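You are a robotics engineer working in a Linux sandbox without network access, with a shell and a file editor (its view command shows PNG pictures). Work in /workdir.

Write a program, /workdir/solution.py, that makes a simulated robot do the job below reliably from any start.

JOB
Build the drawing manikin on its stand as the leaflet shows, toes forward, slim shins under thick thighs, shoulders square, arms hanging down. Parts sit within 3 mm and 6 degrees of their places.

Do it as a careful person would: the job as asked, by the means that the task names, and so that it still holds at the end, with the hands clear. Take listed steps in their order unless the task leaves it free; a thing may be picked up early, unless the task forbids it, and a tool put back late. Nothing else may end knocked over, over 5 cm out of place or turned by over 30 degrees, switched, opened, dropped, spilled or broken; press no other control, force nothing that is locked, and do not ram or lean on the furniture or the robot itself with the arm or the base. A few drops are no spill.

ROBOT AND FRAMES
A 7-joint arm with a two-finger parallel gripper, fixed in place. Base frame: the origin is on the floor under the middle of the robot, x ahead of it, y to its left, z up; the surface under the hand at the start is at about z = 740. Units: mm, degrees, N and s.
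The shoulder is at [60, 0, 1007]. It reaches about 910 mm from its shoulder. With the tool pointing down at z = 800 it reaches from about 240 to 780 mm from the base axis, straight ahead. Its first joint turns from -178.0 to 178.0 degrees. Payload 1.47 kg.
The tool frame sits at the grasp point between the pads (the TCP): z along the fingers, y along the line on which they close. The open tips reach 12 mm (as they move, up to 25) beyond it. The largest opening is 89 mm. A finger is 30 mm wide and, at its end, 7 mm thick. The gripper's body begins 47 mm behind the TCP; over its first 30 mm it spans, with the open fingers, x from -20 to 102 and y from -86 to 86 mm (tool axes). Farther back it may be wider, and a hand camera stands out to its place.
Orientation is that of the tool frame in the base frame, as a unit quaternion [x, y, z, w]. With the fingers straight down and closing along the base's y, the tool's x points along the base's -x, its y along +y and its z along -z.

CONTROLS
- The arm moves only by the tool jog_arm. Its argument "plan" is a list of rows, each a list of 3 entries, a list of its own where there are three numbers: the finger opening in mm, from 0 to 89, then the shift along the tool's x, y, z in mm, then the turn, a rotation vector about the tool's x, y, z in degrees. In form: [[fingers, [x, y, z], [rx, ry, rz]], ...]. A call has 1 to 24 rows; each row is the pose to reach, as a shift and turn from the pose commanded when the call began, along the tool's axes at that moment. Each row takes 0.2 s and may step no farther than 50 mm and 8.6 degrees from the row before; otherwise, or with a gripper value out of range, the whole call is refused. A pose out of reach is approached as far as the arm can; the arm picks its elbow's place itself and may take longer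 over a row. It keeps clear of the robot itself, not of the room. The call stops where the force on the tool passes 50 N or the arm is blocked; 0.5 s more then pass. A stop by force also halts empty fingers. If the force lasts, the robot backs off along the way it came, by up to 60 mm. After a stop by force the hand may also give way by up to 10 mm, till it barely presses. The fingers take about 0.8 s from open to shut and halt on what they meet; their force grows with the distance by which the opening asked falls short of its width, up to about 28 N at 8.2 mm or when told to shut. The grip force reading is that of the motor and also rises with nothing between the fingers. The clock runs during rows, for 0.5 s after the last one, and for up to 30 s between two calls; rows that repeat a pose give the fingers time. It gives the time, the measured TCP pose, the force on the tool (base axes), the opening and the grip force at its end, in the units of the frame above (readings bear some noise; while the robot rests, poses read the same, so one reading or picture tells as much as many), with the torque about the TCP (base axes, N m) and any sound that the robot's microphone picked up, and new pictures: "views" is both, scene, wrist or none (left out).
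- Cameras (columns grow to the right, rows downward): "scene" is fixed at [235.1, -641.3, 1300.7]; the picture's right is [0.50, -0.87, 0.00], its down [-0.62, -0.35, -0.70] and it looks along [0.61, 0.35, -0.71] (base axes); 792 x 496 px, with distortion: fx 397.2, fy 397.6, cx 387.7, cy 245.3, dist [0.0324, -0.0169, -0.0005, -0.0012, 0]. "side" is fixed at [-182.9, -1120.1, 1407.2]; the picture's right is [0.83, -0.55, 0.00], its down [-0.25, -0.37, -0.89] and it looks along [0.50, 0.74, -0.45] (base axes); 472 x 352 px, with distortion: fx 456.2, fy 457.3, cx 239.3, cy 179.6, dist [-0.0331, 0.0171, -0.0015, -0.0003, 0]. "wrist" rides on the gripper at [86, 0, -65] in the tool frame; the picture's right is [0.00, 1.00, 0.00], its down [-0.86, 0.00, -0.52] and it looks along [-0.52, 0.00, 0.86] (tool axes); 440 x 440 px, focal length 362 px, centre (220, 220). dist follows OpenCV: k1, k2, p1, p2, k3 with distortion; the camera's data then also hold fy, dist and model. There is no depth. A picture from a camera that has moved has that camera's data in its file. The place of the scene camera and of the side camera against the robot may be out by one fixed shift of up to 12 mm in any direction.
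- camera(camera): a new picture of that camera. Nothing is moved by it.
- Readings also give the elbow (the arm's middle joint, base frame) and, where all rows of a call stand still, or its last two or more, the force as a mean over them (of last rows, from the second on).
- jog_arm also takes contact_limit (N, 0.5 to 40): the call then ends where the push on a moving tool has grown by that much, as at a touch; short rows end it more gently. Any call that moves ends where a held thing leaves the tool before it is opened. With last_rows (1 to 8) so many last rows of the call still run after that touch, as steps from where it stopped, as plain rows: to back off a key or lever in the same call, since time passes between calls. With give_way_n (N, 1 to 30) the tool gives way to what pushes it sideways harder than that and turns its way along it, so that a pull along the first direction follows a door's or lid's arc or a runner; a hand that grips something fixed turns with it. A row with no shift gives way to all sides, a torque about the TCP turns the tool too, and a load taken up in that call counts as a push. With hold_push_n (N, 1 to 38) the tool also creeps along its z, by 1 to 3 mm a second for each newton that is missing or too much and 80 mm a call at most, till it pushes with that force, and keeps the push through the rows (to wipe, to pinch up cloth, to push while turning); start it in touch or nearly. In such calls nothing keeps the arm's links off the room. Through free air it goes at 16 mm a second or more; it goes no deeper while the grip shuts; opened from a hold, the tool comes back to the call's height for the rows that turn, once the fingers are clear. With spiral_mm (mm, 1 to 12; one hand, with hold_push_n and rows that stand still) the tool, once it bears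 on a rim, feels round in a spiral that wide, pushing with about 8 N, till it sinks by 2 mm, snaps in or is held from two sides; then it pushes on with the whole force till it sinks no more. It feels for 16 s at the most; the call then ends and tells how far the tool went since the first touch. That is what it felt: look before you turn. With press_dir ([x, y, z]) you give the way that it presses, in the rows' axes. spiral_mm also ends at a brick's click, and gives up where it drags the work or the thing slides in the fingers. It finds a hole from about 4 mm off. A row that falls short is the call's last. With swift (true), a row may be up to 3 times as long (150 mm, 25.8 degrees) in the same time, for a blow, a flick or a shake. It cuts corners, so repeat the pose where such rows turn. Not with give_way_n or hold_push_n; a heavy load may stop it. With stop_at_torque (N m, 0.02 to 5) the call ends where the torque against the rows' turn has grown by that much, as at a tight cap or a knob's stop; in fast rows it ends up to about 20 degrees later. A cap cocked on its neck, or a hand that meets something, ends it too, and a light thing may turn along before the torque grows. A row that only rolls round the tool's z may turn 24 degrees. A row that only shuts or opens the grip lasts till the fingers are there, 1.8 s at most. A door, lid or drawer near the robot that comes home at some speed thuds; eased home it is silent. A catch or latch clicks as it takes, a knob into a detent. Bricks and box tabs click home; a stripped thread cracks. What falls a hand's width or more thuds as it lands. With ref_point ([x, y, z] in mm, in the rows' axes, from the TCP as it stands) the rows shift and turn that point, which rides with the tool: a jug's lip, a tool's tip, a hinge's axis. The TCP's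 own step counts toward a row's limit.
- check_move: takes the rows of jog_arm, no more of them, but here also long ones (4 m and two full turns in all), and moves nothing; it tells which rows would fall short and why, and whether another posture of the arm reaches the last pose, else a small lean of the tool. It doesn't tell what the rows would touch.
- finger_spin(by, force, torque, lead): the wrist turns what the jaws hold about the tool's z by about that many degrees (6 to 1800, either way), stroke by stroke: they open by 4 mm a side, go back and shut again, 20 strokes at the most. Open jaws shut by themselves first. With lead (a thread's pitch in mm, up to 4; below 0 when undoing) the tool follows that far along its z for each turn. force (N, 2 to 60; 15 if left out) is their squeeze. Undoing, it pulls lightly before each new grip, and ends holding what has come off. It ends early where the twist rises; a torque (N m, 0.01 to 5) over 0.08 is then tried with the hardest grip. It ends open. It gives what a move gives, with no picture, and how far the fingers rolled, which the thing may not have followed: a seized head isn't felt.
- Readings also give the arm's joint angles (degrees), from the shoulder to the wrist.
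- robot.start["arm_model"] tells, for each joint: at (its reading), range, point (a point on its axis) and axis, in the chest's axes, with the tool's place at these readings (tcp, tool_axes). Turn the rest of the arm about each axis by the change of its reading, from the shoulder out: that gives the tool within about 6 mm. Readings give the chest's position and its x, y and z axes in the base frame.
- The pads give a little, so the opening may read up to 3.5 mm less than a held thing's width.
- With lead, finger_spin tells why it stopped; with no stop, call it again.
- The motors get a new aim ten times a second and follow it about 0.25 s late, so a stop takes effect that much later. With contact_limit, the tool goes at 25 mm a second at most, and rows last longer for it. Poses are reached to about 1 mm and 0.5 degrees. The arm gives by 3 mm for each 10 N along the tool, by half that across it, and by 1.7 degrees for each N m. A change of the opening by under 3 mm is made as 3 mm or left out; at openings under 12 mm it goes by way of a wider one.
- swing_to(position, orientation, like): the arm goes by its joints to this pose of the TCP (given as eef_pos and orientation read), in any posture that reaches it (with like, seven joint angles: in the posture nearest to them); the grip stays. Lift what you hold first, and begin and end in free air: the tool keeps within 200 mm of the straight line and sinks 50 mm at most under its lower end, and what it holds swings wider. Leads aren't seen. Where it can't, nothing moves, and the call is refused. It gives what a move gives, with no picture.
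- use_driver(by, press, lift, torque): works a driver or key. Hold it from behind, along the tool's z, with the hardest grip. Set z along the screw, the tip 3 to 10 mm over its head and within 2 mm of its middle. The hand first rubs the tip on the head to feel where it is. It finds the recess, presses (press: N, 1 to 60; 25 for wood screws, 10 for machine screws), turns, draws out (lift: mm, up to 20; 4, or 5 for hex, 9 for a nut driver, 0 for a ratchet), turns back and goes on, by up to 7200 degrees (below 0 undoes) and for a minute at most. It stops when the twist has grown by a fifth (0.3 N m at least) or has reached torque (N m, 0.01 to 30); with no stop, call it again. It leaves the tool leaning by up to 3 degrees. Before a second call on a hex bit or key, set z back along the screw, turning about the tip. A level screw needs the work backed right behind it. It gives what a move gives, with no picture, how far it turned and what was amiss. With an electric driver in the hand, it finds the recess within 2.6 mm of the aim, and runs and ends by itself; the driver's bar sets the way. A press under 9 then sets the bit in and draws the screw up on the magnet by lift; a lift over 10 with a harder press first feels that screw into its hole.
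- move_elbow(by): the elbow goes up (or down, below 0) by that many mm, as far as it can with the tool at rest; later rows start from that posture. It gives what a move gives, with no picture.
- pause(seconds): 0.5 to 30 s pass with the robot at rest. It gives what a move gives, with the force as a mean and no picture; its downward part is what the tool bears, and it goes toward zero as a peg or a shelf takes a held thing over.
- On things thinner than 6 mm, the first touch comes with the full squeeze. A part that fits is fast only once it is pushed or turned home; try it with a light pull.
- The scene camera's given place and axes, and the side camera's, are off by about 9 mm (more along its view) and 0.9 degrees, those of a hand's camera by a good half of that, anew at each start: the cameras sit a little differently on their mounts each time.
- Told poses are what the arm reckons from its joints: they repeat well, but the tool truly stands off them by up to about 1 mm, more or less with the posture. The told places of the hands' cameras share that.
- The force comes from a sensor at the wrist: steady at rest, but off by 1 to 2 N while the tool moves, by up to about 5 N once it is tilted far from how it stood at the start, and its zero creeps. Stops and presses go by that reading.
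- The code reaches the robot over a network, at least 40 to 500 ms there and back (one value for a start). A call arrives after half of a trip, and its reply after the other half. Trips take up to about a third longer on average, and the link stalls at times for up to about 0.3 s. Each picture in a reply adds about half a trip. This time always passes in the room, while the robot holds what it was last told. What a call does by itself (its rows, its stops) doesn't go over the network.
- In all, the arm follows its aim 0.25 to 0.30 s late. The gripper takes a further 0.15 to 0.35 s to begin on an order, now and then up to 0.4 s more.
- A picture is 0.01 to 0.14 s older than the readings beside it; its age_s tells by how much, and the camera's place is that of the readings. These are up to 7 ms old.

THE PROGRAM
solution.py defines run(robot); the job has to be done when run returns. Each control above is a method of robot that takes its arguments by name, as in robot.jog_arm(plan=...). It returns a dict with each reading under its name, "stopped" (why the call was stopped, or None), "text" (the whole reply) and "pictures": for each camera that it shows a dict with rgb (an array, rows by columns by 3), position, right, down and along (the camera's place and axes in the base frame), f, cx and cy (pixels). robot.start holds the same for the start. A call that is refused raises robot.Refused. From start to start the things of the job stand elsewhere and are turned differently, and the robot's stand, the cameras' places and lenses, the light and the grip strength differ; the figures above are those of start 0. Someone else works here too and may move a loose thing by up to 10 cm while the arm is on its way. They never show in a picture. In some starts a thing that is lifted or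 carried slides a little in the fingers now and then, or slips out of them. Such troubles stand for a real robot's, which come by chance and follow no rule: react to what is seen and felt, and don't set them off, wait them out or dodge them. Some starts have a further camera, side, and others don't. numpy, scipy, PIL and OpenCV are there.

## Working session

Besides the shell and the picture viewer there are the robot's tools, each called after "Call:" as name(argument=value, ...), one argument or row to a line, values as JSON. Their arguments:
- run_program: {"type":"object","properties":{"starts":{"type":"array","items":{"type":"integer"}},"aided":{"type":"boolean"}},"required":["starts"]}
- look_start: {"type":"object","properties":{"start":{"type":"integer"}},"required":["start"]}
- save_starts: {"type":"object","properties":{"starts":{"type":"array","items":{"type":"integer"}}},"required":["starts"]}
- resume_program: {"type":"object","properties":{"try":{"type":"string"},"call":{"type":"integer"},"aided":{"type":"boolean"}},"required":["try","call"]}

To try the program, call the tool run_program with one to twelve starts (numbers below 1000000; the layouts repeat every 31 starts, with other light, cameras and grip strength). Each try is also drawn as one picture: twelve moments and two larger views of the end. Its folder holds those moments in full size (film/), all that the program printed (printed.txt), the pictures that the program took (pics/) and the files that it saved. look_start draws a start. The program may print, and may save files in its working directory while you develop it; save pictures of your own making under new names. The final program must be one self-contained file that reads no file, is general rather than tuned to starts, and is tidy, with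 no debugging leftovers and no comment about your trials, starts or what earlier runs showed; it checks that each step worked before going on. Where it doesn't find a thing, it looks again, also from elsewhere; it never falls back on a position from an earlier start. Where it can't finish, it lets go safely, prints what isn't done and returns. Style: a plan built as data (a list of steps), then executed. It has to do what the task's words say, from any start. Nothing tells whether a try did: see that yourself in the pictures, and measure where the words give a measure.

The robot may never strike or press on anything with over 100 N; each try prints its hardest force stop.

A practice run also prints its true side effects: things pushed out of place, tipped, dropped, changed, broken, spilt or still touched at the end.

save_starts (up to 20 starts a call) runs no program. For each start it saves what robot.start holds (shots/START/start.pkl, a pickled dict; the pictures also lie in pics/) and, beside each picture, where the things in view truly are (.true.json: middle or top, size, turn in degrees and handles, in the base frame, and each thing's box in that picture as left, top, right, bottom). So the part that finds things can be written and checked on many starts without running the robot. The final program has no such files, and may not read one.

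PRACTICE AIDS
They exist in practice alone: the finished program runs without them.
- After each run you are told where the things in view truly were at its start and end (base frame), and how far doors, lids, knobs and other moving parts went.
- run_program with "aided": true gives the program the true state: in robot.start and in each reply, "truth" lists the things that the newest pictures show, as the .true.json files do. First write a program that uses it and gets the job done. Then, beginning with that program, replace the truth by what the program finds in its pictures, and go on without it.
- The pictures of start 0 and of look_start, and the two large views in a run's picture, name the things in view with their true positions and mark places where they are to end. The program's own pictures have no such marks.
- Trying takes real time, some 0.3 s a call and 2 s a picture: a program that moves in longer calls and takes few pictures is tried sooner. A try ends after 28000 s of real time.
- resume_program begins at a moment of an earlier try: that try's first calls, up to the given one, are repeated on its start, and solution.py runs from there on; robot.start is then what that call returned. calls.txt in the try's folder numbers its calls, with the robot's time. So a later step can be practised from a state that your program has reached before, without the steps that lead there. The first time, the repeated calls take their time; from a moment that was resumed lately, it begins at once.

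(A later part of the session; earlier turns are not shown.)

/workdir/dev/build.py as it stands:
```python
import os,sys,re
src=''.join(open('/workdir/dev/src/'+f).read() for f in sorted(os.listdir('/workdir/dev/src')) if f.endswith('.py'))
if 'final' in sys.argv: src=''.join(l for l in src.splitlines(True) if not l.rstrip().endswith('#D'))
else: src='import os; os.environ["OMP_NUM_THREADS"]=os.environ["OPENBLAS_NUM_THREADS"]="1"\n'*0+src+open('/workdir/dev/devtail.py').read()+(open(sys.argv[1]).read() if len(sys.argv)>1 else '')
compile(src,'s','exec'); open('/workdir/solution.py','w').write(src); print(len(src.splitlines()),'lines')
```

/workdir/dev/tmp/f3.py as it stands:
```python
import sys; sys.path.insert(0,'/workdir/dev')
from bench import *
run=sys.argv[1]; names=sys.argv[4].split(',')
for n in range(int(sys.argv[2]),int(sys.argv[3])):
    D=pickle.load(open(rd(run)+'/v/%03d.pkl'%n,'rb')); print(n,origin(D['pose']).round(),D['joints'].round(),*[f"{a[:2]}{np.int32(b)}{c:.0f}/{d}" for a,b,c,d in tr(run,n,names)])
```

```bash
cd /workdir/dev; export OMP_NUM_THREADS=1; python tmp/f3.py 032_2 78 90 head,chest,arm,stand,hips; cat ../runs/032_start2/stops.txt | tail -20; python rv.py 032_2 82 83 84 85; cat ../runs/032_start2/calls.txt | wc -l;  ls ../runs/032_start2/ ../runs/032_start2/film
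```

```text
78 [629.  16. 994.] [ -23.   28.   -2.  108.   87.   94. -136.] st[617 106 774]155/0 hi[618 106 967]154/0 ch[ 618  106 1025]154/0 he[ 618  106 1075]-130/0 ar[155 548 757]135/88 ar[646  93 975]-26/1
79 [154. 552. 876.] [ 77.  21.   3. 106.  -1.  51.  36.] st[617 106 774]155/0 hi[618 106 967]154/0 ch[ 618  106 1025]154/0 he[ 618  106 1075]-130/0 ar[155 548 757]135/88 ar[646  93 975]-26/1
80 [514. 119. 996.] [   1.  -16.    0.  160.  144.   61. -160.] st[617 106 774]155/0 hi[618 106 967]154/0 ch[ 618  106 1025]154/0 he[ 618  106 1075]-130/0 ar[538 124 990]119/0 ar[646  93 975]-26/1
81 [514. 118. 995.] [  -1.  -12.   -3.  158.  130.   66. -155.] st[617 106 774]155/0 hi[618 106 967]154/0 ch[ 618  106 1025]154/0 he[ 618  106 1075]-130/0 ar[537 127 990]127/0 ar[646  93 975]-26/1
82 [518. 128. 980.] [  -5.    5.   -9.  143.  100.   85. -148.] st[617 106 774]155/0 hi[618 106 967]154/0 ch[ 618  106 1025]154/0 he[ 618  106 1075]-130/0 ar[535 146 975]151/0 ar[646  93 975]-26/1
83 [561. 107. 981.] [  -7.   14.  -10.  131.   97.   88. -145.] st[617 106 774]155/0 hi[618 106 967]154/0 ch[ 618  106 1025]154/0 he[ 618  106 1075]-130/0 ar[578 125 975]153/0 ar[646  93 975]-26/1
84 [572. 101. 981.] [  -7.   16.  -10.  129.   97.   88. -144.] st[617 106 774]155/0 hi[618 105 967]154/0 ch[ 618  105 1025]154/0 he[ 618  105 1075]-130/0 ar[589 119 975]153/0 ar[647  92 975]-26/1
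85 [550.  51. 996.] [ -12.   13.  -14.  130.   90.   94. -143.] st[617 106 774]155/0 hi[610  87 966]154/9 ch[ 607   79 1024]155/9 he[ 604   72 1074]-129/9 ar[577  89 974]155/4 ar[634  64 974]-25/2
86 [ 557.  291. 1102.] [ 42.  31.  -1.  54. -24. 103. -73.] st[617 106 774]155/0 hi[610  87 966]154/9 ch[ 606   78 1024]155/9 he[ 603   71 1074]-129/9 ar[577  88 974]155/3 ar[634  64 974]-25/2
87 [ 451.  210. 1102.] [  38.  -15.    1.  116.  -25.   72. -104.] st[617 106 774]155/0 hi[610  87 966]154/9 ch[ 606   78 1024]155/9 he[ 603   71 1074]-129/9 ar[577  88 974]155/3 ar[634  64 974]-25/2
88 [ 486.  -40. 1102.] [-15. -20.  -2. 120.  24.  70. 107.] st[617 106 774]155/0 hi[610  87 966]154/9 ch[ 606   78 1024]155/9 he[ 603   71 1074]-129/9 ar[577  88 974]155/3 ar[634  64 974]-25/2
89 [ 611.  -90. 1102.] [-18.  24.  -4.  65.  26.  99.  71.] st[617 106 774]155/0 hi[610  87 966]154/9 ch[ 606   78 1024]155/9 he[ 603   71 1074]-129/9 ar[577  88 974]155/3 ar[634  64 974]-25/2
 343  18 [640. 105. 828.] 19.6 [-0.2  0.1  0.4] stopped in row 6: the force on the tool changed by as much as was asked; the commanded pose now lies on the row's line, as far along as the tool got
 350  18 [640. 106. 828.] 19.6 [0.  0.  0.6] stopped in row 6: the force on the tool changed by as much as was asked; the commanded pose now lies on the row's line, as far along as the tool got
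 358  18 [640. 104. 826.] 19.6 [-0.3  0.1  0.1] stopped in row 7: the force on the tool changed by as much as was asked; the commanded pose now lies on the row's line, as far along as the tool got
 364  18 [638. 106. 828.] 19.6 [0.1 0.2 0.4] stopped in row 5: the force on the tool changed by as much as was asked; the commanded pose now lies on the row's line, as far along as the tool got
 372  18 [641. 104. 828.] 19.6 [0.3 0.4 0.3] stopped in row 6: the force on the tool changed by as much as was asked; the commanded pose now lies on the row's line, as far along as the tool got
 399  18 [639. 104. 798.] 19.6 [-0.4 -0.2  0.7] stopped in row 23: the force on the tool changed by as much as was asked; the commanded pose now lies on the row's line, as far along as the tool got
 455  23 [604. 123. 828.] 19.6 [0.4 0.2 0.3] stopped in row 8: the force on the tool changed by as much as was asked; the commanded pose now lies on the row's line, as far along as the tool got
 476  23 [603. 122. 798.] 19.6 [0.2 0.2 0.3] stopped in row 23: the force on the tool changed by as much as was asked; the commanded pose now lies on the row's line, as far along as the tool got
 532  28 [636.  97. 858.] 21.9 [-0.1  0.3 -0.3] stopped in row 10: the force on the tool changed by as much as was asked; the commanded pose now lies on the row's line, as far along as the tool got
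 538  28 [637.  96. 859.] 21.9 [-0.3  0.2 -0.2] stopped in row 6: the force on the tool changed by as much as was asked; the commanded pose now lies on the row's line, as far along as the tool got
 545  28 [639.  96. 860.] 21.9 [0.1 0.2 0.2] stopped in row 6: the force on the tool changed by as much as was asked; the commanded pose now lies on the row's line, as far along as the tool got
 562  28 [635.  97. 846.] 21.9 [0.3 0.3 0.3] stopped in row 9: the force on the tool changed by as much as was asked; the commanded pose now lies on the row's line, as far along as the tool got
 652  34 [599. 114. 846.] 21.6 [-0.1  0.6  0.2] stopped in row 8: the force on the tool changed by as much as was asked; the commanded pose now lies on the row's line, as far along as the tool got
 737  40 [638.  96. 919.] 27.5 [-0.4  0.4  0.3] stopped in row 11: the force on the tool changed by as much as was asked; the commanded pose now lies on the row's line, as far along as the tool got
 827  46 [600. 114. 921.] 28.1 [-0.4  0.6  0. ] stopped in row 11: the force on the tool changed by as much as was asked; the commanded pose now lies on the row's line, as far along as the tool got
 907  52 [626. 102. 959.] 39.6 [-0.2  0.3  0.4] stopped in row 11: the force on the tool changed by as much as was asked; the commanded pose now lies on the row's line, as far along as the tool got
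1008  58 [618. 106. 996.] 30.8 [-0.1  0.2  0.3] stopped in row 4: the force on the tool changed by as much as was asked; the commanded pose now lies on the row's line, as far along as the tool got
1114  63 [ 617.  107. 1039.] 39.3 [-0.3  0.3  0.2] stopped in row 11: the force on the tool changed by as much as was asked; the commanded pose now lies on the row's line, as far along as the tool got
1223  69 [ 618.  104. 1096.] 31.6 [-0.2  0.4  0.2] stopped in row 11: the force on the tool changed by as much as was asked; the commanded pose now lies on the row's line, as far along as the tool got
2355 119 [ 609.   86. 1098.] 32.8 [-0.5  0.2  0.3] stopped in row 18: the force on the tool changed by as much as was asked; the commanded pose now lies on the row's line, as far along as the tool got
918
../runs/032_start2/:
calls.txt
film
film.png
notes.txt
pics
printed.txt
solution.py
start.pkl
stops.txt
v

../runs/032_start2/film:
00_0s.png
01_49s.png
02_112s.png
03_175s.png
04_275s.png
05_383s.png
06_588s.png
07_766s.png
08_942s.png
09_1164s.png
10_1388s.png
11_1645s.png
```

View /tmp/a.png

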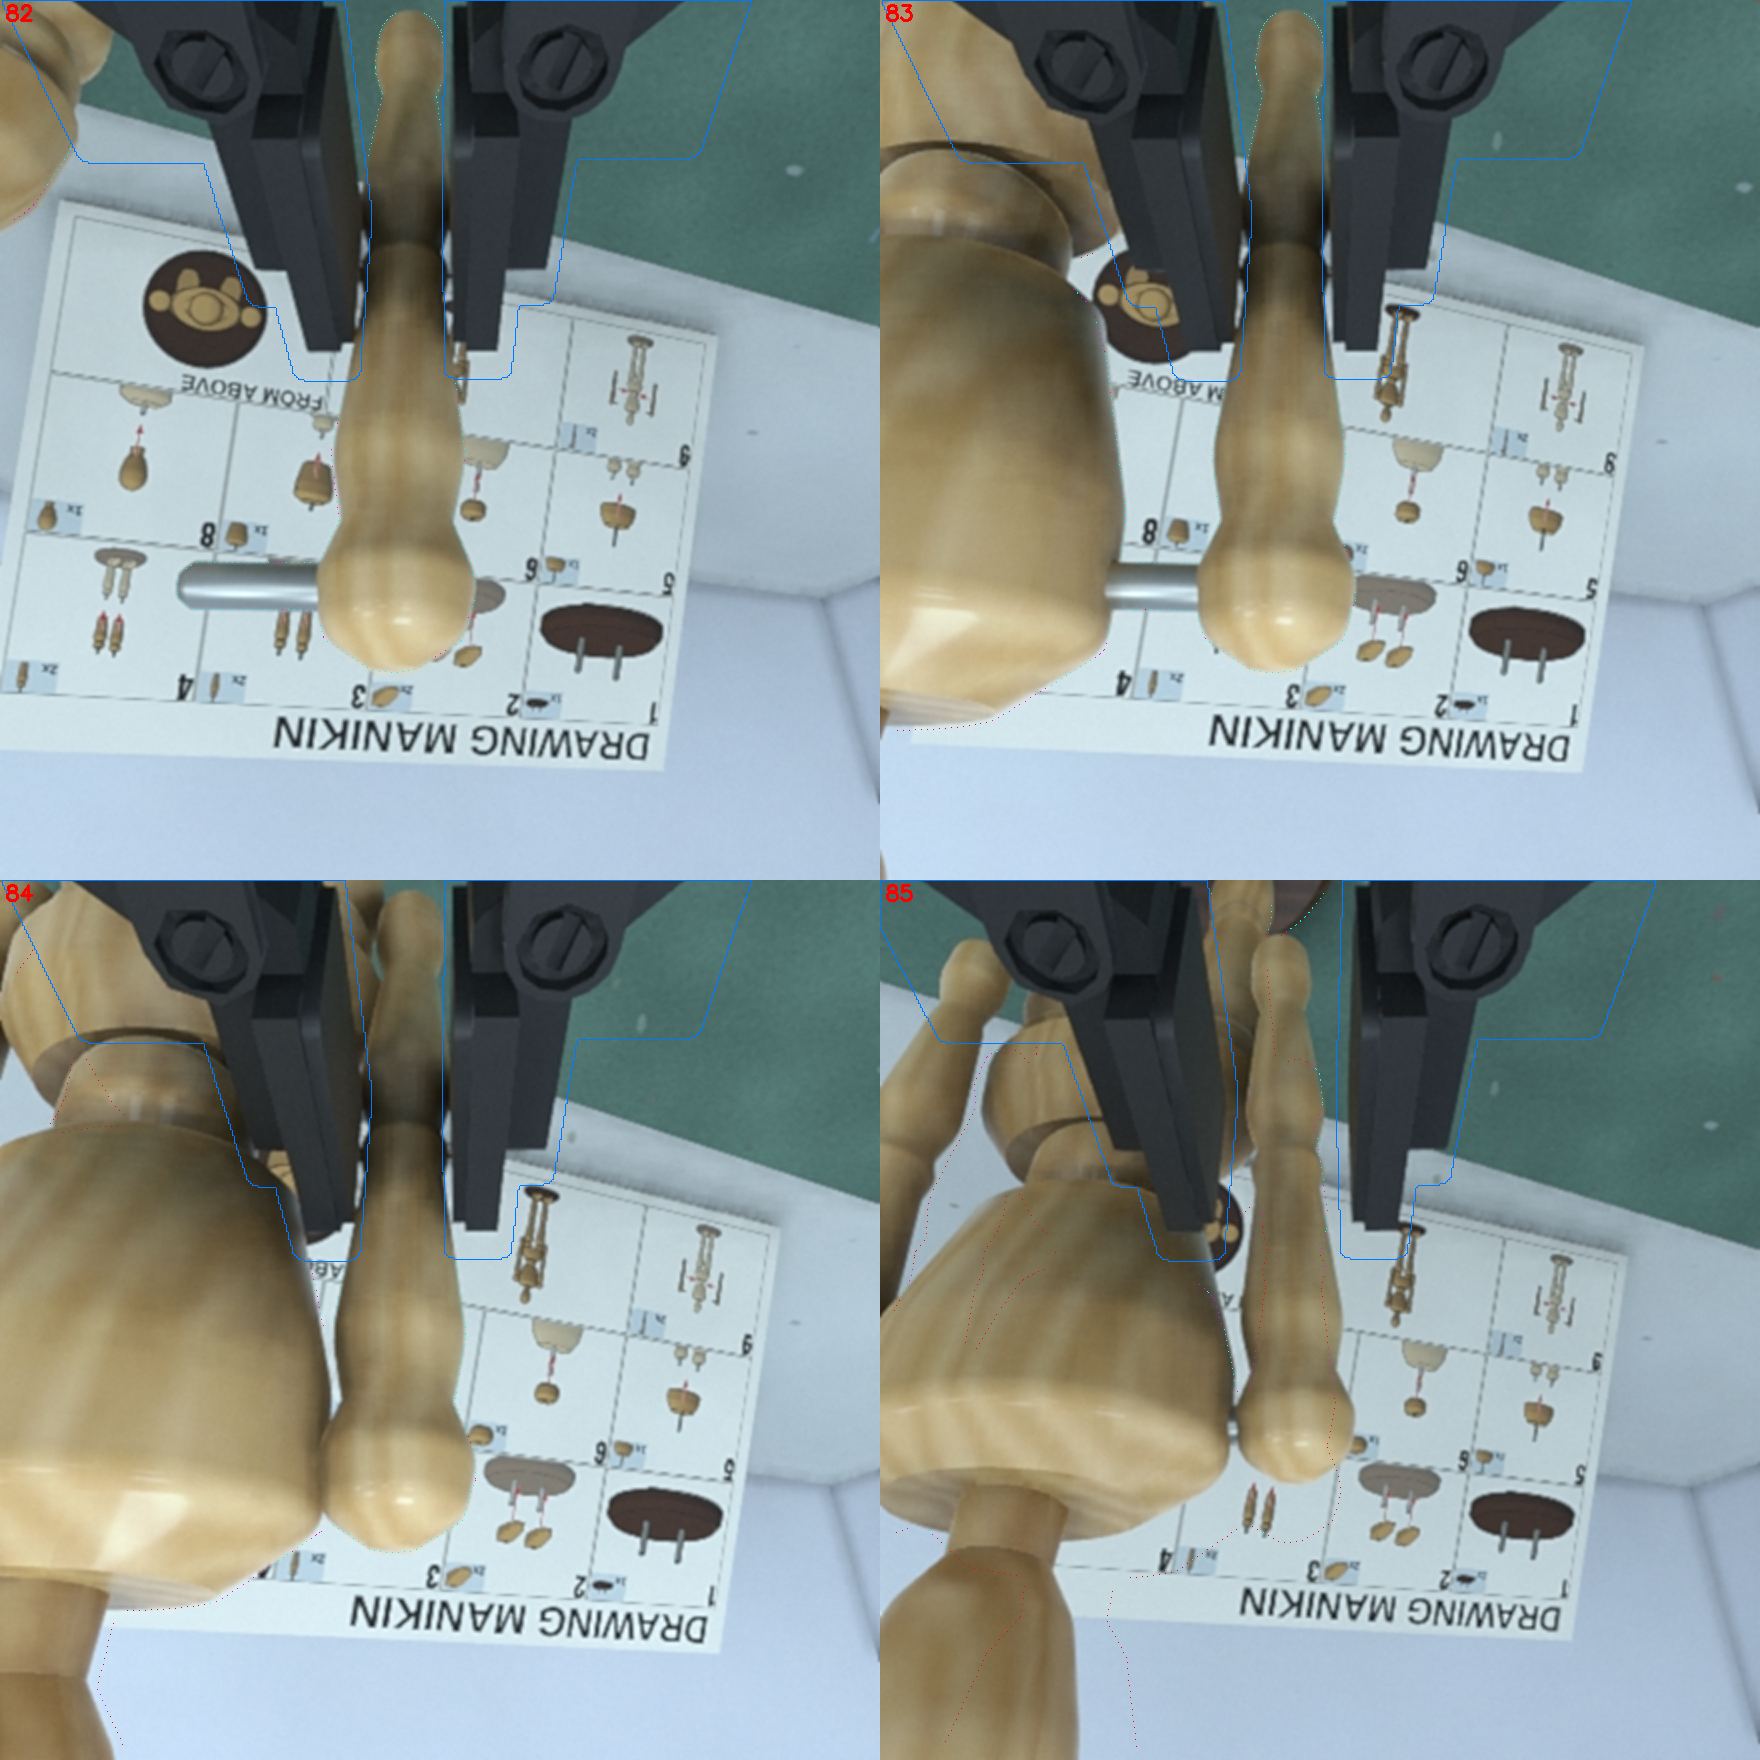

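```bash
cd /workdir/runs; for d in 031_* 032_*; do awk -v d=$d '/take arm/{t=$0} /after (left|right) arm/{split(t,a,"["); print d, "take:", a[2], "|", $0}' $d/notes.txt | cut -c1-200; done
```

```text
031_start14 take:   5.56 -20.76  73.   -58.11 -75.73 -58.11]  | 1604  86 after left arm [-0.96 -0.79 -0.46 -0.66  0.34  0.25] (0.70 0.79) 1.00 124.00
031_start14 take:   5.18  19.31  73.    58.11 -75.73  58.11]  | 1845  93 after right arm [-1.71  1.   -0.26  0.55  0.86  2.  ] (0.67 2.24) 1.00 139.00
031_start20 take:   5.56 -20.76  73.   -58.11 -75.73 -58.11]  | 1691 101 after left arm [-2.26 -1.6  -1.12 -0.76  1.43 -2.51] (1.35 2.99) 1.00 156.00
031_start20 take:   5.18  19.31  73.    58.11 -75.73  58.11]  | 2008 111 after right arm [-1.11  5.14 -0.24 -1.99  0.68  5.24] (7.87 5.64) 1.00 152.00
031_start3 take:   5.18 -19.31  73.   -58.11 -75.73 -58.11]  | 1600  99 after left arm [-2.42  1.97 -0.81  0.9   1.35  0.08] (1.28 1.63) 0.97 140.00
031_start3 take:   6.02  22.45  73.    58.11 -75.73  58.11]  | 1815 106 after right arm [-1.34 -2.36 -0.42 -1.17  0.58 -1.98] (1.05 2.37) 1.00 144.00
031_start30 take:   5.56 -20.76  73.   -58.11 -75.73 -58.11]  | 1634  86 after left arm [-0.17 -0.78 -1.06 -0.06  0.33 -0.12] (1.30 0.36) 1.00 129.00
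031_start30 take:   5.56  20.76  73.    58.11 -75.73  58.11]  | 2338 116 after right arm [ 1.68  2.07  0.35  0.06 -0.94  0.04] (2.06 0.94) 0.00 -143.00
031_start30 take:   6.02 -22.45  73.   -58.11 -75.73 -58.11]  | 2707 137 after right arm [-0.28 -0.28 -0.26  0.87  0.28 -1.23] (1.48 1.53) 1.00 126.00
031_start7 take:   5.56 -20.76  73.   -58.11 -75.73 -58.11]  | 1853 117 after left arm [-2.39  0.21 -0.77  0.17  1.25  1.36] (1.05 1.86) 0.99 143.00
031_start7 take:   5.56  20.76  73.    58.11 -75.73  58.11]  | 2078 124 after right arm [-0.51 -2.24  0.12 -1.4   0.41 -4.08] (0.40 4.34) 1.00 142.00
031_start8 take:   5.56 -20.76  73.   -58.11 -75.73 -58.11]  | 1658  97 after left arm [-2.86 -0.33 -1.24 -0.25  1.14  1.66] (1.82 2.03) 0.99 128.00
031_start8 take:   5.56  20.76  73.    58.11 -75.73  58.11]  | 1882 104 after right arm [-0.62  0.56 -0.49 -0.23  0.5   1.4 ] (1.00 1.50) 1.00 128.00
032_start10 take:   0.   -21.49  73.   -69.28 -69.28 -69.28]  | 2327 134 after left arm [ -2.   -13.92  -0.95   7.09   1.23   1.52] (23.47 7.19) 0.80 106.00
032_start10 take:  11.62 -20.13 100.   -46.72 -80.93 -46.72]  | 3393 193 after right arm [-2.34 14.95  1.01 -9.66 -0.15 -3.04] (28.00 9.66) 0.01 -89.00
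032_start11 take:   0.    21.49  73.    69.28 -69.28  69.28]  | 1745  96 after left arm [-2.19  7.94 -1.   -2.78  0.91  2.28] (11.81 2.93) 1.00 146.00
032_start11 take:   0.   -21.49  73.   -69.28 -69.28 -69.28]  | 2752 134 after right arm [-0.95  0.21 -0.54  0.41  0.4  -0.2 ] (0.77 0.57) 0.99 140.00
032_start13 take:   0.   -23.24  73.   -69.28 -69.28 -69.28]  | 1654  98 after left arm [-1.16  0.1  -0.64 -0.09  0.55  0.57] (0.80 0.56) 0.94 123.00
032_start13 take:   5.56  20.76  73.    58.11 -75.73  58.11]  | 1856 105 after right arm [-2.44 -1.87 -0.26 -0.45  1.17 -3.27] (1.59 1.25) 0.90 112.00
032_start15 take:   0.   -21.49  73.   -69.28 -69.28 -69.28]  | 1821  83 after left arm [-1.19 -1.43 -1.01 -0.54  0.44 -0.18] (1.37 0.70) 1.00 131.00
032_start15 take:   0.    23.24  73.    69.28 -69.28  69.28]  | 2136  90 after right arm [-2.51 15.07 -1.13 -6.02  1.04  2.36] (23.29 6.11) 0.90 117.00
032_start16 take:   5.56 -20.76  73.   -58.11 -75.73 -58.11]  | 1690  98 after left arm [-1.02  1.99 -0.87  0.44  0.57  1.73] (1.68 0.72) 1.00 147.00
032_start16 take:   5.18  19.31  73.    58.11 -75.73  58.11]  | 1927 105 after right arm [-1.54 -0.4  -0.26 -0.57  0.67  1.59] (0.80 0.88) 0.97 137.00
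032_start17 take:   0.   -23.24  73.   -69.28 -69.28 -69.28]  | 1635  83 after left arm [-2.27 -0.63 -0.42 -0.43  0.88 -0.03] (1.17 0.98) 0.98 133.00
032_start17 take:   0.    21.49  73.    69.28 -69.28  69.28]  | 1868  90 after right arm [-0.9   9.5  -0.44 -4.4   0.42  5.78] (15.47 4.42) 1.00 151.00
032_start18 take:   6.02  22.45  73.    58.11 -75.73  58.11]  | 2933 194 after left arm [-1.85 -1.31 -0.91 -0.16  0.59  0.2 ] (1.78 0.61) 1.00 126.00
032_start18 take:   5.56 -20.76  73.   -58.11 -75.73 -58.11]  | 3212 201 after right arm [-1.   -0.62 -0.74 -0.66  0.33 -1.78] (0.96 0.74) 1.00 127.00
032_start19 take:   6.02 -22.45  73.   -58.11 -75.73 -58.11]  | 1712 101 after left arm [-1.58  2.   -0.29  0.87  0.42  1.77] (1.33 0.97) 1.00 137.00
032_start19 take:   0.    21.49  73.    69.28 -69.28  69.28]  | 1957 108 after right arm [-2.61 13.64 -0.1  -9.81  1.49  2.26] (26.88 9.93) 0.65 43.00
032_start2 take:   0.   -21.49  73.   -69.28 -69.28 -69.28]  | 1498  78 after left arm [-1.78  0.12 -1.08  0.02  0.64  0.09] (1.42 0.64) 0.94 121.00
032_start2 take:   0.    23.24  73.    69.28 -69.28  69.28]  | 1739  85 after right arm [-4.36 10.45 -0.93 -9.14  2.62  8.39] (23.08 9.50) 0.58 24.00
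032_start21 take:   6.02 -22.45  73.   -58.11 -75.73 -58.11]  | 3133 147 after left arm [-2.38  0.87 -1.07  0.16  1.2   0.63] (1.48 1.21) 1.00 131.00
032_start21 take:   5.56  20.76  73.    58.11 -75.73  58.11]  | 3430 154 after right arm [-1.08  0.51 -0.66 -0.27  0.45  1.67] (1.20 0.53) 1.00 127.00
032_start25 take:   0.   -23.24  73.   -69.28 -69.28 -69.28]  | 1814  87 after left arm [-2.34 -9.22 -1.36  2.97  0.58  0.02] (13.39 3.03) 1.00 143.00
032_start25 take:   5.56  20.76  73.    58.11 -75.73  58.11]  | 2140  97 after right arm [-0.34  0.39 -0.89  0.24 -0.01  0.14] (0.96 0.24) 1.00 123.00
```

```bash
cd /workdir/dev; cat resume.py; cat tmp/cont.py; sed -n 1,12p ../runs/032_start2/calls.txt; cat rep.py
```

```text
# usage: python resume.py RUN VIEW body.py  -> builds solution.py that restores the state logged at VIEW; prints the call number
import sys,glob,pickle,base64,zlib,os,subprocess
run,n=sys.argv[1],int(sys.argv[2]); d=glob.glob(f'/workdir/runs/{run.replace("_","_start")}')[0]
st=pickle.load(open(d+'/start.pkl','rb')); D=pickle.load(open(d+'/v/%03d.pkl'%n,'rb'))
import numpy as np
st={k:v for k,v in st.items() if k not in('truth','text')}; st['pictures']={'wrist':dict(st['pictures']['wrist'],rgb=np.zeros((440,440,3),np.uint8))}
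D.pop('pic'); D.pop('truth')
blob=base64.b64encode(zlib.compress(pickle.dumps((st,D)))).decode()
tail=f'''
import base64, zlib
def restore(robot):
    st, D = pickle.loads(zlib.decompress(base64.b64decode("{blob}")))
    robot.start = st
    b = Builder(robot); r, h, s = b.room, b.hand, b.scout; e = s.eye; begin(b)
    r.set_board(D['board']); r.studs = D['studs']; e.error, e.white, e.vividness = D['error'], D['white'], D['vividness']; P = {{}}
    h.aim = None; h.rest(); h.opening = D.get('opening', min(h.width, 89))
    if D.get('aim') is not None: h.aim = D['aim']
    for name, pose, home, step, held in D['things']:
        t = Thing(SHAPES[name], pose); t.home = home; r.things.append(t)
        if step: P[step] = t
        if held: h.load = (t, inv(h.pose) @ t.pose); h.gripped = D['gripped']; h.opening = 0
    s.parts = {{p.name: P[p.name] for p in PLAN if p.name in P}}; r.stand = P.get('stand'); s.sweeps, s.calibrated = 1, True; b.done = {{"free hand", "overview", "stand"}}
    return b
'''+open(sys.argv[3]).read()
open('/tmp/tail.py','w').write(tail); subprocess.run([sys.executable,'/workdir/dev/build.py','/tmp/tail.py'])
cams=[l.split()[0] for l in open(d+'/calls.txt') if l.strip().endswith('camera')]
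print('try',os.path.basename(d),'call',cams[n-1])
_run = run
TRIES = 2
def run(robot):
    global Builder
    b = restore(robot); Builder = lambda robot: b
    _run(robot)
1 0.8 s jog_arm
2 4.5 s swing_to
3 7.8 s swing_to
4 8.8 s pause
5 8.9 s camera
6 10.1 s swing_to
7 11.2 s pause
8 11.2 s camera
9 13.3 s swing_to
10 14.3 s pause
11 14.4 s camera
12 15.7 s swing_to
def rep(f,*pairs):
    f='/workdir/dev/src/'+[n for n in __import__('os').listdir('/workdir/dev/src') if n.startswith(str(f))][0]
    s=open(f).read()
    for a,b in zip(pairs[::2],pairs[1::2]):
        assert s.count(a)==1,(f,s.count(a),a); s=s.replace(a,b)
    open(f,'w').write(s)
def between(f,a,b,new):
    f='/workdir/dev/src/'+[n for n in __import__('os').listdir('/workdir/dev/src') if n.startswith(str(f))][0]
    s=open(f).read(); assert s.count(a)==1,(s.count(a),a); i=s.index(a); j=s.index(b,i+1) if b else len(s)
    open(f,'w').write(s[:i]+new+s[j:])
```

```bash
cd /workdir/runs; for s in 10 11 15 19; do echo "=== $s"; sed -n '/STEP left arm/,$p' 032_start$s/notes.txt | grep -v -E "filled|ease|final (stand|left foot|right foot|left shin|right shin|left thigh|right thigh|hips|waist|chest)|patch" | cut -c1-170 | head -70; done
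```

```text
=== 10
1875 119 STEP left arm
1888 120 take arm 57.32 7.50 [  0.   -21.49  73.   -69.28 -69.28 -69.28] [0.27 0.4  0.4 ] 1.00 187.00
1897 120 width 16.30 [ 0.38 -0.53  0.04]
1921 121 load arm [-1.78 -0.19 -0.66  1.78  0.48 -0.07] 0.98 -0.03 151.00
1928 122 load arm [-1.68 -0.15 -0.74  1.85  0.61 -0.09] 0.93 -0.02 139.00
1935 123 load arm [-1.72 -0.2  -0.64  0.63  0.54 -0.17] 0.90 0.49 160.00
1936 123 sight 3 ((chest [-1.28 -0.31 -0.15 -1.26  0.28  1.46] 0.94 147.00))
1936 123 mouth 0 [18.75  0.08  0.15]
1941 123 before [ 4.62 -0.31 -0.12]
1996 124 gap 16.60
2019 125 load arm [-1.74 -0.22 -0.68  1.61  0.49 -0.02] 0.96 0.14 158.00
2026 126 load arm [-1.7  -0.18 -0.71  1.53  0.64 -0.06] 0.95 -0.02 145.00
2033 127 load arm [-1.71 -0.19 -0.65  0.75  0.51 -0.17] 0.90 0.52 164.00
2034 127 sight 3 ((chest [-0.63  0.04  0.16 -1.42  0.21  0.41] 0.95 149.00))
2034 127 mouth 0 [18.17 -0.98  0.42]
2041 127 before [ 4.53 -0.    0.09]
2090 128 gap 16.60
2112 129 load arm [-1.76 -0.23 -0.63  1.4   0.48 -0.03] 0.97 0.27 169.00
2120 130 load arm [-1.68 -0.2  -0.72  1.31  0.7  -0.06] 0.95 0.02 146.00
2128 131 load arm [-1.67 -0.21 -0.71  0.57  0.63 -0.16] 0.90 0.59 168.00
2129 131 sight 3 ((chest [-0.73  0.32  0.02 -1.52  0.18 -0.29] 0.95 150.00))
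2129 131 mouth 1.50 [18.28 -0.23  0.25]
2134 131 before [ 5.18  0.03 -0.33]
2177 132 gap 12.20
2293 133 gap 0.60
2327 134 after left arm [ -2.   -13.92  -0.95   7.09   1.23   1.52] (23.47 7.19) 0.80 106.00
2327 134 STEP right arm
2358 135 take arm 57.94 16.25 [  6.02  22.45  73.    58.11 -75.73  58.11] [0.19 0.34 0.19] 1.00 168.00
2366 135 width 16.30 [-0.16 -0.06  0.48]
2390 135 TROUBLE the arm slipped in the fingers
2390 135 STEP free hand
2394 135 STEP overview
2560 149 stock [ 0.81  0.42 -0.77  0.19  0.83  0.04] [440.92 297.06 749.  ] [558.45 273.35 749.     0.    -0.    -5.49] () (stand left foot right foot left shin right shi
2560 149 STEP stand
2560 149 STEP right arm
2594 150 take arm 71.92 47.50 [  5.37 -20.06  39.44 -48.64 -63.39 -63.39] [-0.1  -0.14  1.67] 1.00 192.00
2603 150 width 0.00 [0. 0. 0.]
2610 150 TROUBLE the fingers missed the arm
2610 150 STEP free hand
2616 150 STEP overview
2760 164 stock [ 0.81  0.42 -0.77  0.19  0.83  0.04] [440.92 297.06 749.  ] [558.78 273.66 749.     0.    -0.    -5.76] () (stand left foot right foot left shin right shi
2760 164 STEP stand
2760 164 STEP right arm
2806 165 take arm 78.80 65.25 [ -0.   -20.12  30.29 -58.11 -58.11 -75.73] [ 0.55 -0.28  2.24] 1.00 181.00
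2827 165 width 13.70 [-0.74  0.25  0.08]
2846 166 load arm [ -0.2   -0.87   1.09 -10.37  -0.04  -2.63] 1.00 0.62 206.00
2883 168 take arm 50.93 40 [ 10.   -17.32 100.   -46.72 -80.93 -46.72] [-1.03  0.27 -0.41] 1.00 165.00
2894 168 width 17.00 [0.2  0.4  0.42]
2920 169 load arm [ 1.91  0.37  0.29 11.81  0.32 -1.69] 0.87 0.06 30.00
2926 170 load arm [  1.81  -2.25   1.14 -33.92   1.52  -1.13] 0.93 0.00 68.00
2935 171 load arm [ 1.52  0.87  1.03 13.62  0.01 -1.05] 0.76 0.15 64.00
2946 171 bends (-533.00 -371.00 -501.00 -349.00 -550.00 -288.00 -534.00 -138.00 -524.00)
2948 171 sight 3 ((chest [ -0.    23.93  -3.1  -12.46   2.97   0.49] 0.47 -41.00))
2948 171 TROUBLE the figure is not as it was left
2948 171 STEP free hand
2976 172 load arm [ 1.55  0.84  1.04 13.45  0.04 -1.05] 0.78 0.26 72.00
2983 172 TROUBLE the arm slipped in the fingers
2983 172 STEP free hand
2988 172 STEP overview
3129 186 bends (36.00 92.00 39.00 237.00 -22.00 774.00 -127.00 859.00 -64.00)
3137 186 stock [ 0.81  0.42 -0.77  0.19  0.83  0.04] [440.92 297.06 749.  ] [558.34 273.64 749.     0.    -0.    -5.19] () (stand left foot right foot left shin right shi
3137 186 STEP stand
3137 186 STEP right arm
3183 187 take arm 97.45 56.25 [ 11.62 -20.13 100.   -46.72 -80.93 -46.72] [0.46 0.31 0.23] 1.00 166.00
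3192 187 width 18.50 [ 0.73 -0.45 -0.03]
3214 188 load arm [-0.12 -0.27 -0.02 -0.83  0.1  -0.46] 0.98 0.66 78.00
3221 189 load arm [ -0.53  -3.36   0.89 -31.12   0.27  -0.21] 0.98 0.00 95.00
3230 190 load arm [-0.14 -0.21  0.   -0.64  0.13 -0.36] 1.00 0.50 156.00
3240 190 bends (-463.00 -402.00 -497.00 -423.00 -531.00 -434.00 -501.00 -17.00 -530.00)
3241 190 sight 3 ((chest [ -1.45  26.95  -2.97 -13.25  -0.2    0.91] 0.60 -11.00))
=== 11
1502  89 STEP left arm
1515  90 take arm 48.36 7.50 [  0.    21.49  73.    69.28 -69.28  69.28] [0.62 0.04 0.26] 1.00 197.00
1523  90 width 16.50 [-0.03 -0.37 -0.09]
1566  91 load arm [-0.06  0.09  0.58  0.37 -0.36 -0.12] 0.99 0.76 190.00
1572  92 load arm [-0.    0.04  0.57 -0.08 -0.16 -0.1 ] 1.00 0.84 217.00
1579  93 load arm [-0.82  0.06  0.29  0.95 -1.88 -0.04] 0.99 0.84 204.00
1580  93 sight 3 ((chest [ 0.03 -1.23 -0.62 -0.37 -0.02 -0.04] 0.94 147.00))
1580  93 mouth 0 [17.71 -0.95 -0.46]
1585  93 before [ 4.99 -0.06 -0.03]
1629  94 gap 11.40
1721  95 gap -0.20
1745  96 after left arm [-2.19  7.94 -1.   -2.78  0.91  2.28] (11.81 2.93) 1.00 146.00
1745  96 STEP right arm
1754  97 take arm 58.93 16.25 [  6.02 -22.45  73.   -58.11 -75.73 -58.11] [-0.17  0.35  0.28] 1.00 188.00
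1766  97 width 15.90 [ 0.14 -0.15  1.04]
1786  98 load arm [-0.92  0.18  0.65  1.61 -0.21 -0.26] 1.00 0.30 188.00
1792  99 load arm [-0.95  0.19  0.67  1.73 -0.3  -0.26] 1.00 0.07 172.00
1799 100 load arm [-0.95  0.15  0.74  1.5  -0.25 -0.26] 1.00 0.43 195.00
1805 100 sight 3 ((chest [ 0.71 13.91 -0.18 -5.81  0.21  1.35] 0.85 123.00))
1805 100 mouth 0 [ 16.87 -17.94  -0.12]
1816 100 before [4.56 0.26 0.42]
1860 101 gap 15.80
1889 102 load arm [-0.89  0.16  0.63  1.56 -0.31 -0.27] 0.99 0.33 183.00
1896 103 load arm [-0.91  0.2   0.67  1.84 -0.35 -0.28] 1.00 0.07 172.00
1904 104 load arm [-0.89  0.12  0.69  1.24 -0.27 -0.27] 1.00 0.47 198.00
1922 104 sight 3 ((chest [  1.47  23.78  -1.08 -10.53   1.78   6.97] 0.95 81.00))
1922 104 mouth 0 [ 15.05 -28.74  -0.43]
1939 104 before [ 4.69 -0.04  0.14]
1985 105 gap 11.40
2101 106 gap 12.60
2141 107 gap 11.00
2185 108 gap 11.00
2185 108 TROUBLE the right arm does not go home
2185 108 STEP free hand
2203 109 load arm [-0.83  0.07  0.8   1.09 -0.26 -0.22] 1.00 0.50 199.00
2249 109 STEP overview
2396 123 stock [-3.36 -1.67 -0.65  0.01  0.13 -0.12] [397.27 290.73 749.  ] [ 255.33  272.98  749.     -0.      0.   -121.23] () (stand left foot right foot left shin rig
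2396 123 STEP stand
2396 123 STEP right arm
2430 124 take arm 49.16 7.50 [  0.   -21.49  73.   -69.28 -69.28 -69.28] [ 0.04 -0.26  0.14] 1.00 201.00
2440 124 width 15.90 [ 0.1   0.33 -0.19]
2474 125 load arm [-0.21 -0.39  0.36 -4.47 -0.78  0.  ] 0.99 0.04 152.00
2480 126 load arm [-0.18 -0.2   0.32 -1.87 -0.74  0.01] 0.99 0.05 155.00
2487 127 load arm [-0.12 -0.17  0.37 -1.11 -0.59  0.02] 0.99 0.34 173.00
2488 127 sight 3 ((chest [-0.81  1.89  0.15 -0.75  0.36  4.28] 0.89 121.00))
2488 127 mouth 0 [18.14 -0.18  0.51]
2495 127 before [ 4.37 -0.49 -0.16]
2545 128 gap 14.60
2568 129 load arm [-0.24 -0.39  0.4  -4.33 -0.78  0.  ] 0.99 -0.14 143.00
2574 130 load arm [-0.18 -0.2   0.32 -1.78 -0.73  0.01] 0.99 0.11 159.00
2581 131 load arm [-0.13 -0.18  0.36 -1.19 -0.56  0.02] 1.00 0.31 173.00
2582 131 sight 3 ((chest [-1.37  0.36  0.08 -0.38  0.52  2.36] 0.90 122.00))
2582 131 mouth 0 [18.63  0.61  0.52]
2586 131 before [ 4.91 -0.42 -0.06]
2629 132 gap 12.60
2729 133 gap 0.20
2752 134 after right arm [-0.95  0.21 -0.54  0.41  0.4  -0.2 ] (0.77 0.57) 0.99 140.00
2752 134 STEP last look
2785 138 final head [ 0.25 -0.21 -0.72 -0.01 -0.02  3.29] (0.79 0.02) 0.98
2785 138 final left arm [-0.9   1.95 -1.03  0.61  1.21  3.49] (1.75 1.36) 1.00
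2785 138 final right arm [-1.22  0.85 -0.83  0.29  0.27  2.35] (1.28 0.39) 0.99
=== 15
1535  76 STEP left arm
1547  77 take arm 44.82 7.50 [  0.   -21.49  73.   -69.28 -69.28 -69.28] [0.94 0.19 0.09] 1.00 179.00
1557  77 width 15.90 [ 0.12  0.18 -0.11]
1590  78 load arm [-0.27 -0.12  0.36 -1.62 -0.1  -0.04] 0.98 0.64 187.00
1598  79 load arm [-0.28 -0.09  0.39 -1.24 -0.09 -0.05] 0.94 0.75 182.00
1608  80 load arm [-0.35 -0.06  0.52 -1.3  -0.19 -0.04] 1.00 0.71 197.00
1610  80 sight 3 ((chest [ 0.26  0.38 -0.49  0.71  0.14  1.21] 0.92 140.00))
1610  80 mouth 0 [18.07  0.46 -0.41]
1616  80 before [ 5.24 -0.12  0.25]
1667  81 gap 12.20
1785  82 gap 0.20
1821  83 after left arm [-1.19 -1.43 -1.01 -0.54  0.44 -0.18] (1.37 0.70) 1.00 131.00
1821  83 STEP right arm
1834  84 take arm 54.30 16.25 [  0.    23.24  73.    69.28 -69.28  69.28] [-0.35 -0.02  0.17] 1.00 170.00
1843  84 width 16.50 [ 0.24 -0.38 -0.43]
1873  85 load arm [ 0.18  0.22  0.29  1.07  0.01 -0.34] 1.00 0.50 188.00
1882  86 load arm [ 0.18  0.24  0.33  1.22  0.   -0.38] 0.98 0.39 175.00
1891  87 load arm [ 0.19  0.27  0.36  2.35  0.04 -0.28] 0.90 0.56 159.00
1892  87 sight 3 ((chest [-0.9  -0.14 -0.3   0.94  0.28 -1.29] 0.83 156.00))
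1892  87 mouth 0 [18.38  0.21  0.  ]
1899  87 before [ 4.77 -0.03  0.08]
1957  88 gap 12.20
2089  89 gap 0.20
2136  90 after right arm [-2.51 15.07 -1.13 -6.02  1.04  2.36] (23.29 6.11) 0.90 117.00
2136  90 STEP last look
2209  94 bends (-124.00 -72.00 -130.00 100.00 -328.00 539.00 -294.00 531.00 -359.00)
2213  94 final head [-39.65 -23.08  -3.44   6.31 -12.06   4.97] (53.02 13.61) 0.96
2213  94 final left arm [ -1.24 -13.18  -1.3    8.72   0.75   3.2 ] (24.94 8.75) 0.25
2213  94 final right arm [  0.67  17.83  -1.37 -11.48  -0.2    3.34] (33.32 11.48) 0.46
2249  95 bends (-127.00 -159.00 -133.00 -143.00 -132.00 -148.00 -172.00 63.00 -184.00)
2250  95 take head 5.88 0 [   3.26    1.88   48.06   42.81 -159.78    5.64] [ 0.38  0.09 -0.22] 1.00 46.00
2264  95 width 31.90 [0.41 0.12 0.36]
2345  95 TROUBLE the hand was stopped on its way
2345  95 STEP free hand
2347  95 STEP overview
2494 109 stock [  3.78   1.78 -11.71  -0.16   0.4   -0.13] [432.55 392.2  749.  ] [463.47 426.58 749.    -0.     0.   -93.78] () (stand left foot right foot left shin rig
2494 109 STEP stand
2494 109 STEP last look
2559 113 final head [-0.53 -0.88 -0.4   0.19  0.63  3.78] (1.07 0.66) 1.00
2559 113 final left arm [-0.83 -7.5  -0.41 -3.57  0.96 -5.66] (2.90 3.70) 1.00
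2559 113 final right arm [-5.38 12.02 -0.43  4.47  1.46 17.54] (6.91 4.68) 0.96
2613 114 take arm 76.33 16.25 [  6.02 -22.45  73.   -58.11 -75.73 -58.11] [-0.19 -0.03 -0.25] 0.94 110.00
2635 114 width 15.10 [-0.72  0.13  0.07]
2693 118 final head [ 0.98  0.65 -0.52  0.29  0.62  7.62] (1.50 0.69) 1.00
2693 118 final left arm [-0.69  1.61 -0.58 -0.99  0.37 11.36] (3.06 1.05) 0.99
2693 118 final right arm [-4.79 10.01 -0.49  3.82  1.38 20.96] (5.73 4.04) 0.97
2743 119 take arm 71.04 16.25 [  5.81 -21.69  79.02 -67.42 -87.87 -51.74] [ 0.13 -0.48 -0.15] 0.96 106.00
2761 119 width 16.50 [-0.11  0.39  0.49]
2843 123 final head [ 0.74  0.35 -0.41  0.18  0.73  7.23] (1.23 0.75) 0.99
2843 123 final left arm [-0.92 -0.33 -0.65  0.23  0.41  6.71] (0.96 0.47) 1.00
2843 123 final right arm [-3.55 10.5  -0.18  5.86  0.69 18.06] (3.26 5.88) 0.98
2875 124 take arm 84.48 49 [  10.25   17.76   80.77   69.18 -119.82   28.65] [3.18 0.54 0.28] 0.93 78.00
2888 124 width 15.70 [-0.56  0.59  0.62]
2906 124 TROUBLE not in place: right arm
2906 124 STEP free hand
2908 124 STEP overview
3068 138 stock [  3.78   1.78 -11.71  -0.16   0.4   -0.13] [432.55 392.2  749.  ] [463.29 426.16 749.    -0.    -0.   -93.5 ] () (stand left foot right foot left shin rig
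3068 138 STEP stand
3068 138 STEP last look
3134 142 final head [ 0.37  0.26 -0.47  0.35  0.34  2.06] (0.73 0.48) 1.00
3134 142 final left arm [-0.76  0.07 -0.63  0.44  0.33  2.66] (0.87 0.55) 1.00
3134 142 final right arm [-1.35  4.1  -0.74  2.93  0.78  8.19] (0.89 3.03) 0.97
=== 19
1441  91 STEP left arm
1456  92 take arm 152.51 47.50 [ -0.   -21.49  45.   -69.28 -69.28 -69.28] [-0.22  0.03  0.19] 1.00 190.00
1469  92 width 16.30 [ 0.37 -0.1   0.64]
1484  93 load arm [ 0.8   0.46 -0.16 -2.6   0.22 -3.  ] 0.93 0.86 257.00
1516  95 take arm 53.97 16.25 [  6.02 -22.45  73.   -58.11 -75.73 -58.11] [-0.13  0.09  0.28] 1.00 179.00
1524  95 width 16.30 [-0.34  0.08 -0.33]
1548  96 load arm [-0.12 -0.36  0.68 -3.67 -0.41  0.09] 0.98 0.64 178.00
1555  97 load arm [ 0.02 -0.23  0.64 -2.7  -0.37  0.11] 0.96 0.71 191.00
1562  98 load arm [ 0.18 -0.34  0.54 -2.33 -0.03  0.2 ] 0.99 0.21 171.00
1564  98 sight 3 ((chest [-0.07  0.42 -0.4   0.06 -0.01  0.08] 0.97 220.00))
1564  98 mouth 0 [17.78 -0.32 -0.26]
1569  98 before [ 4.76 -0.09 -0.11]
1614  99 gap 12.20
1700 100 gap -0.20
1712 101 after left arm [-1.58  2.   -0.29  0.87  0.42  1.77] (1.33 0.97) 1.00 137.00
1712 101 STEP right arm
1722 102 take arm 67.46 7.50 [  0.    21.49  73.    69.28 -69.28  69.28] [0.4  0.48 0.23] 1.00 176.00
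1730 102 width 16.30 [-0.46  0.13 -0.18]
1752 103 load arm [-0.92  0.01  1.23 -0.21  1.95  0.08] 0.95 0.33 173.00
1759 104 load arm [-0.93 -0.02  1.52 -0.55  1.88  0.14] 0.94 0.61 190.00
1766 105 load arm [-0.97  0.05  1.42 -0.33  1.89  0.11] 0.96 0.45 185.00
1767 105 sight 3 ((chest [ 0.19  0.12 -0.17 -0.13  0.32 -0.05] 0.90 143.00))
1767 105 mouth 0 [18.15  0.2  -0.2 ]
1773 105 before [5.52 0.36 0.31]
1822 106 gap 12.20
1921 107 gap -0.20
1957 108 bends (-217.00 -190.00 -175.00 -196.00 -251.00 94.00 -273.00 268.00 -271.00)
1957 108 after right arm [-2.61 13.64 -0.1  -9.81  1.49  2.26] (26.88 9.93) 0.65 43.00
1957 108 STEP last look
2017 112 bends (52.00 436.00 -1.00 451.00 -107.00 480.00 -76.00 645.00 -99.00)
2020 112 final head [-45.36   0.05  -3.23   0.01 -13.69  -0.67] (52.53 13.69) 0.97
2020 112 final left arm [ -2.65 -20.84  -0.56   9.91   2.55 -20.82] (34.54 10.17) 0.38
2020 112 final right arm [-6.29 21.18 -1.55 -9.    5.   28.71] (34.61 10.18) 0.56
2051 113 take head 5.72 0 [   3.77    0.     48.06   -0.   -165.     -0.  ] [ 0.5  -0.48 -0.38] 1.00 58.00
2060 113 width 32.50 [ 0.06 -0.41  0.54]
2149 117 final head [-0.87  0.05 -0.56  0.27  1.05  0.6 ] (0.66 1.08) 0.98
2149 117 final left arm [ -3.18 -11.31  -0.36  -5.32   1.01 -12.78] (4.54 5.40) 1.00
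2149 117 final right arm [-4.1  11.95 -0.4   5.15  1.19 14.69] (5.59 5.27) 0.97
2189 118 take arm 78.66 49 [  10.25   17.76   80.77   69.18 -119.82   28.65] [ 0.23 -2.01  0.22] 0.93 68.00
2198 118 width 15.20 [ 0.17 -0.15  0.16]
2247 122 final head [-0.79  0.48 -0.54  0.3   0.7   2.74] (0.77 0.76) 0.99
2247 122 final left arm [-0.94 -5.73 -0.6  -2.69  0.41 -2.69] (2.25 2.72) 1.00
2247 122 final right arm [-3.54 11.29 -0.48  4.98  1.16 14.49] (5.06 5.10) 1.00
2280 123 take arm 83.53 49 [  10.25   17.76   80.77   69.18 -119.82   28.65] [ 4.35 -2.99  0.53] 0.82 58.00
2292 123 width 15.60 [ 0.4  -0.27  0.2 ]
2304 123 TROUBLE not in place: right arm
2304 123 STEP free hand
2305 123 STEP overview
2428 137 stock [ 0.52 -2.59  2.88 -0.47  0.1  -0.24] [500.64 260.85 749.  ] [ 426.49  228.28  749.      0.      0.   -144.4 ] () (stand left foot right foot left shin rig
2428 137 STEP stand
2428 137 STEP last look
2482 141 final head [-0.09  0.17 -0.49  0.23  0.29 -2.12] (0.49 0.37) 0.99
2482 141 final left arm [-0.74 -4.3  -0.66 -2.36  0.43 -3.99] (1.36 2.40) 1.00
2482 141 final right arm [-1.12  4.07 -0.7   1.74  0.7   4.42] (1.91 1.88) 0.99
```

```bash
cd /workdir/dev; export OMP_NUM_THREADS=1; python tmp/f3.py 032_10 149 152 arm;  python tmp/f3.py 032_10 164 172 arm; python rv.py 032_10 150 165 169 170; grep -h "after" ../runs/03[12]*/notes.txt | grep -v " arm" | awk '{n=NF; v=$(n-3); gsub(/[()]/,"",v); if (v+0>2) print}' | cut -c1-150
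```

```text
149 [ 616.   88. 1102.] [ 0. 23. -3. 67. 26. 97. 74.] ar[514 439 755]-13/97 ar[587 235 973]-5/4
150 [517. 404. 876.] [ 38.  28.   1.  96.   8.  51. -40.] ar[514 439 755]-13/97 ar[587 235 973]-5/4
151 [ 100.  633. 1026.] [ 85.  36.   2.  57.  -1.  88. -48.] ar[520 443 756]-19/96 ar[586 234 973]-6/4
164 [ 616.   88. 1103.] [-1. 23. -2. 67. 25. 97. 74.] ar[520 443 756]-19/96 ar[586 234 973]-6/4
165 [516. 398. 877.] [ 37.  26.   2.  99.   7.  48. -36.] ar[520 443 756]-19/96 ar[586 234 973]-6/4
166 [184. 494. 889.] [  72.   15.    0.  110.    9.   59. -110.] ar[149 486 861]90/97 ar[585 229 972]-8/4
167 [194. 517. 876.] [  73.   28.    0.   92.    6.   74. -105.] ar[149 484 755]87/88 ar[585 228 972]-9/5
168 [124. 525. 876.] [ 79.  29.   3.  91.   2.  76. -96.] ar[149 484 755]87/88 ar[585 228 972]-9/5
169 [ 447.  310. 1022.] [ 67.  21.   2. 114. -78. 103. 136.] ar[474 299 989]-143/2 ar[584 228 972]-10/5
170 [ 447.  310. 1022.] [ 67.  26.   2. 106. -74. 108. 135.] ar[472 296 989]-150/2 ar[584 228 972]-10/5
171 [ 451.  302. 1007.] [ 66.  41.  -2.  84. -63. 121. 132.] ar[470 280 973]-171/2 ar[584 228 972]-10/5
```

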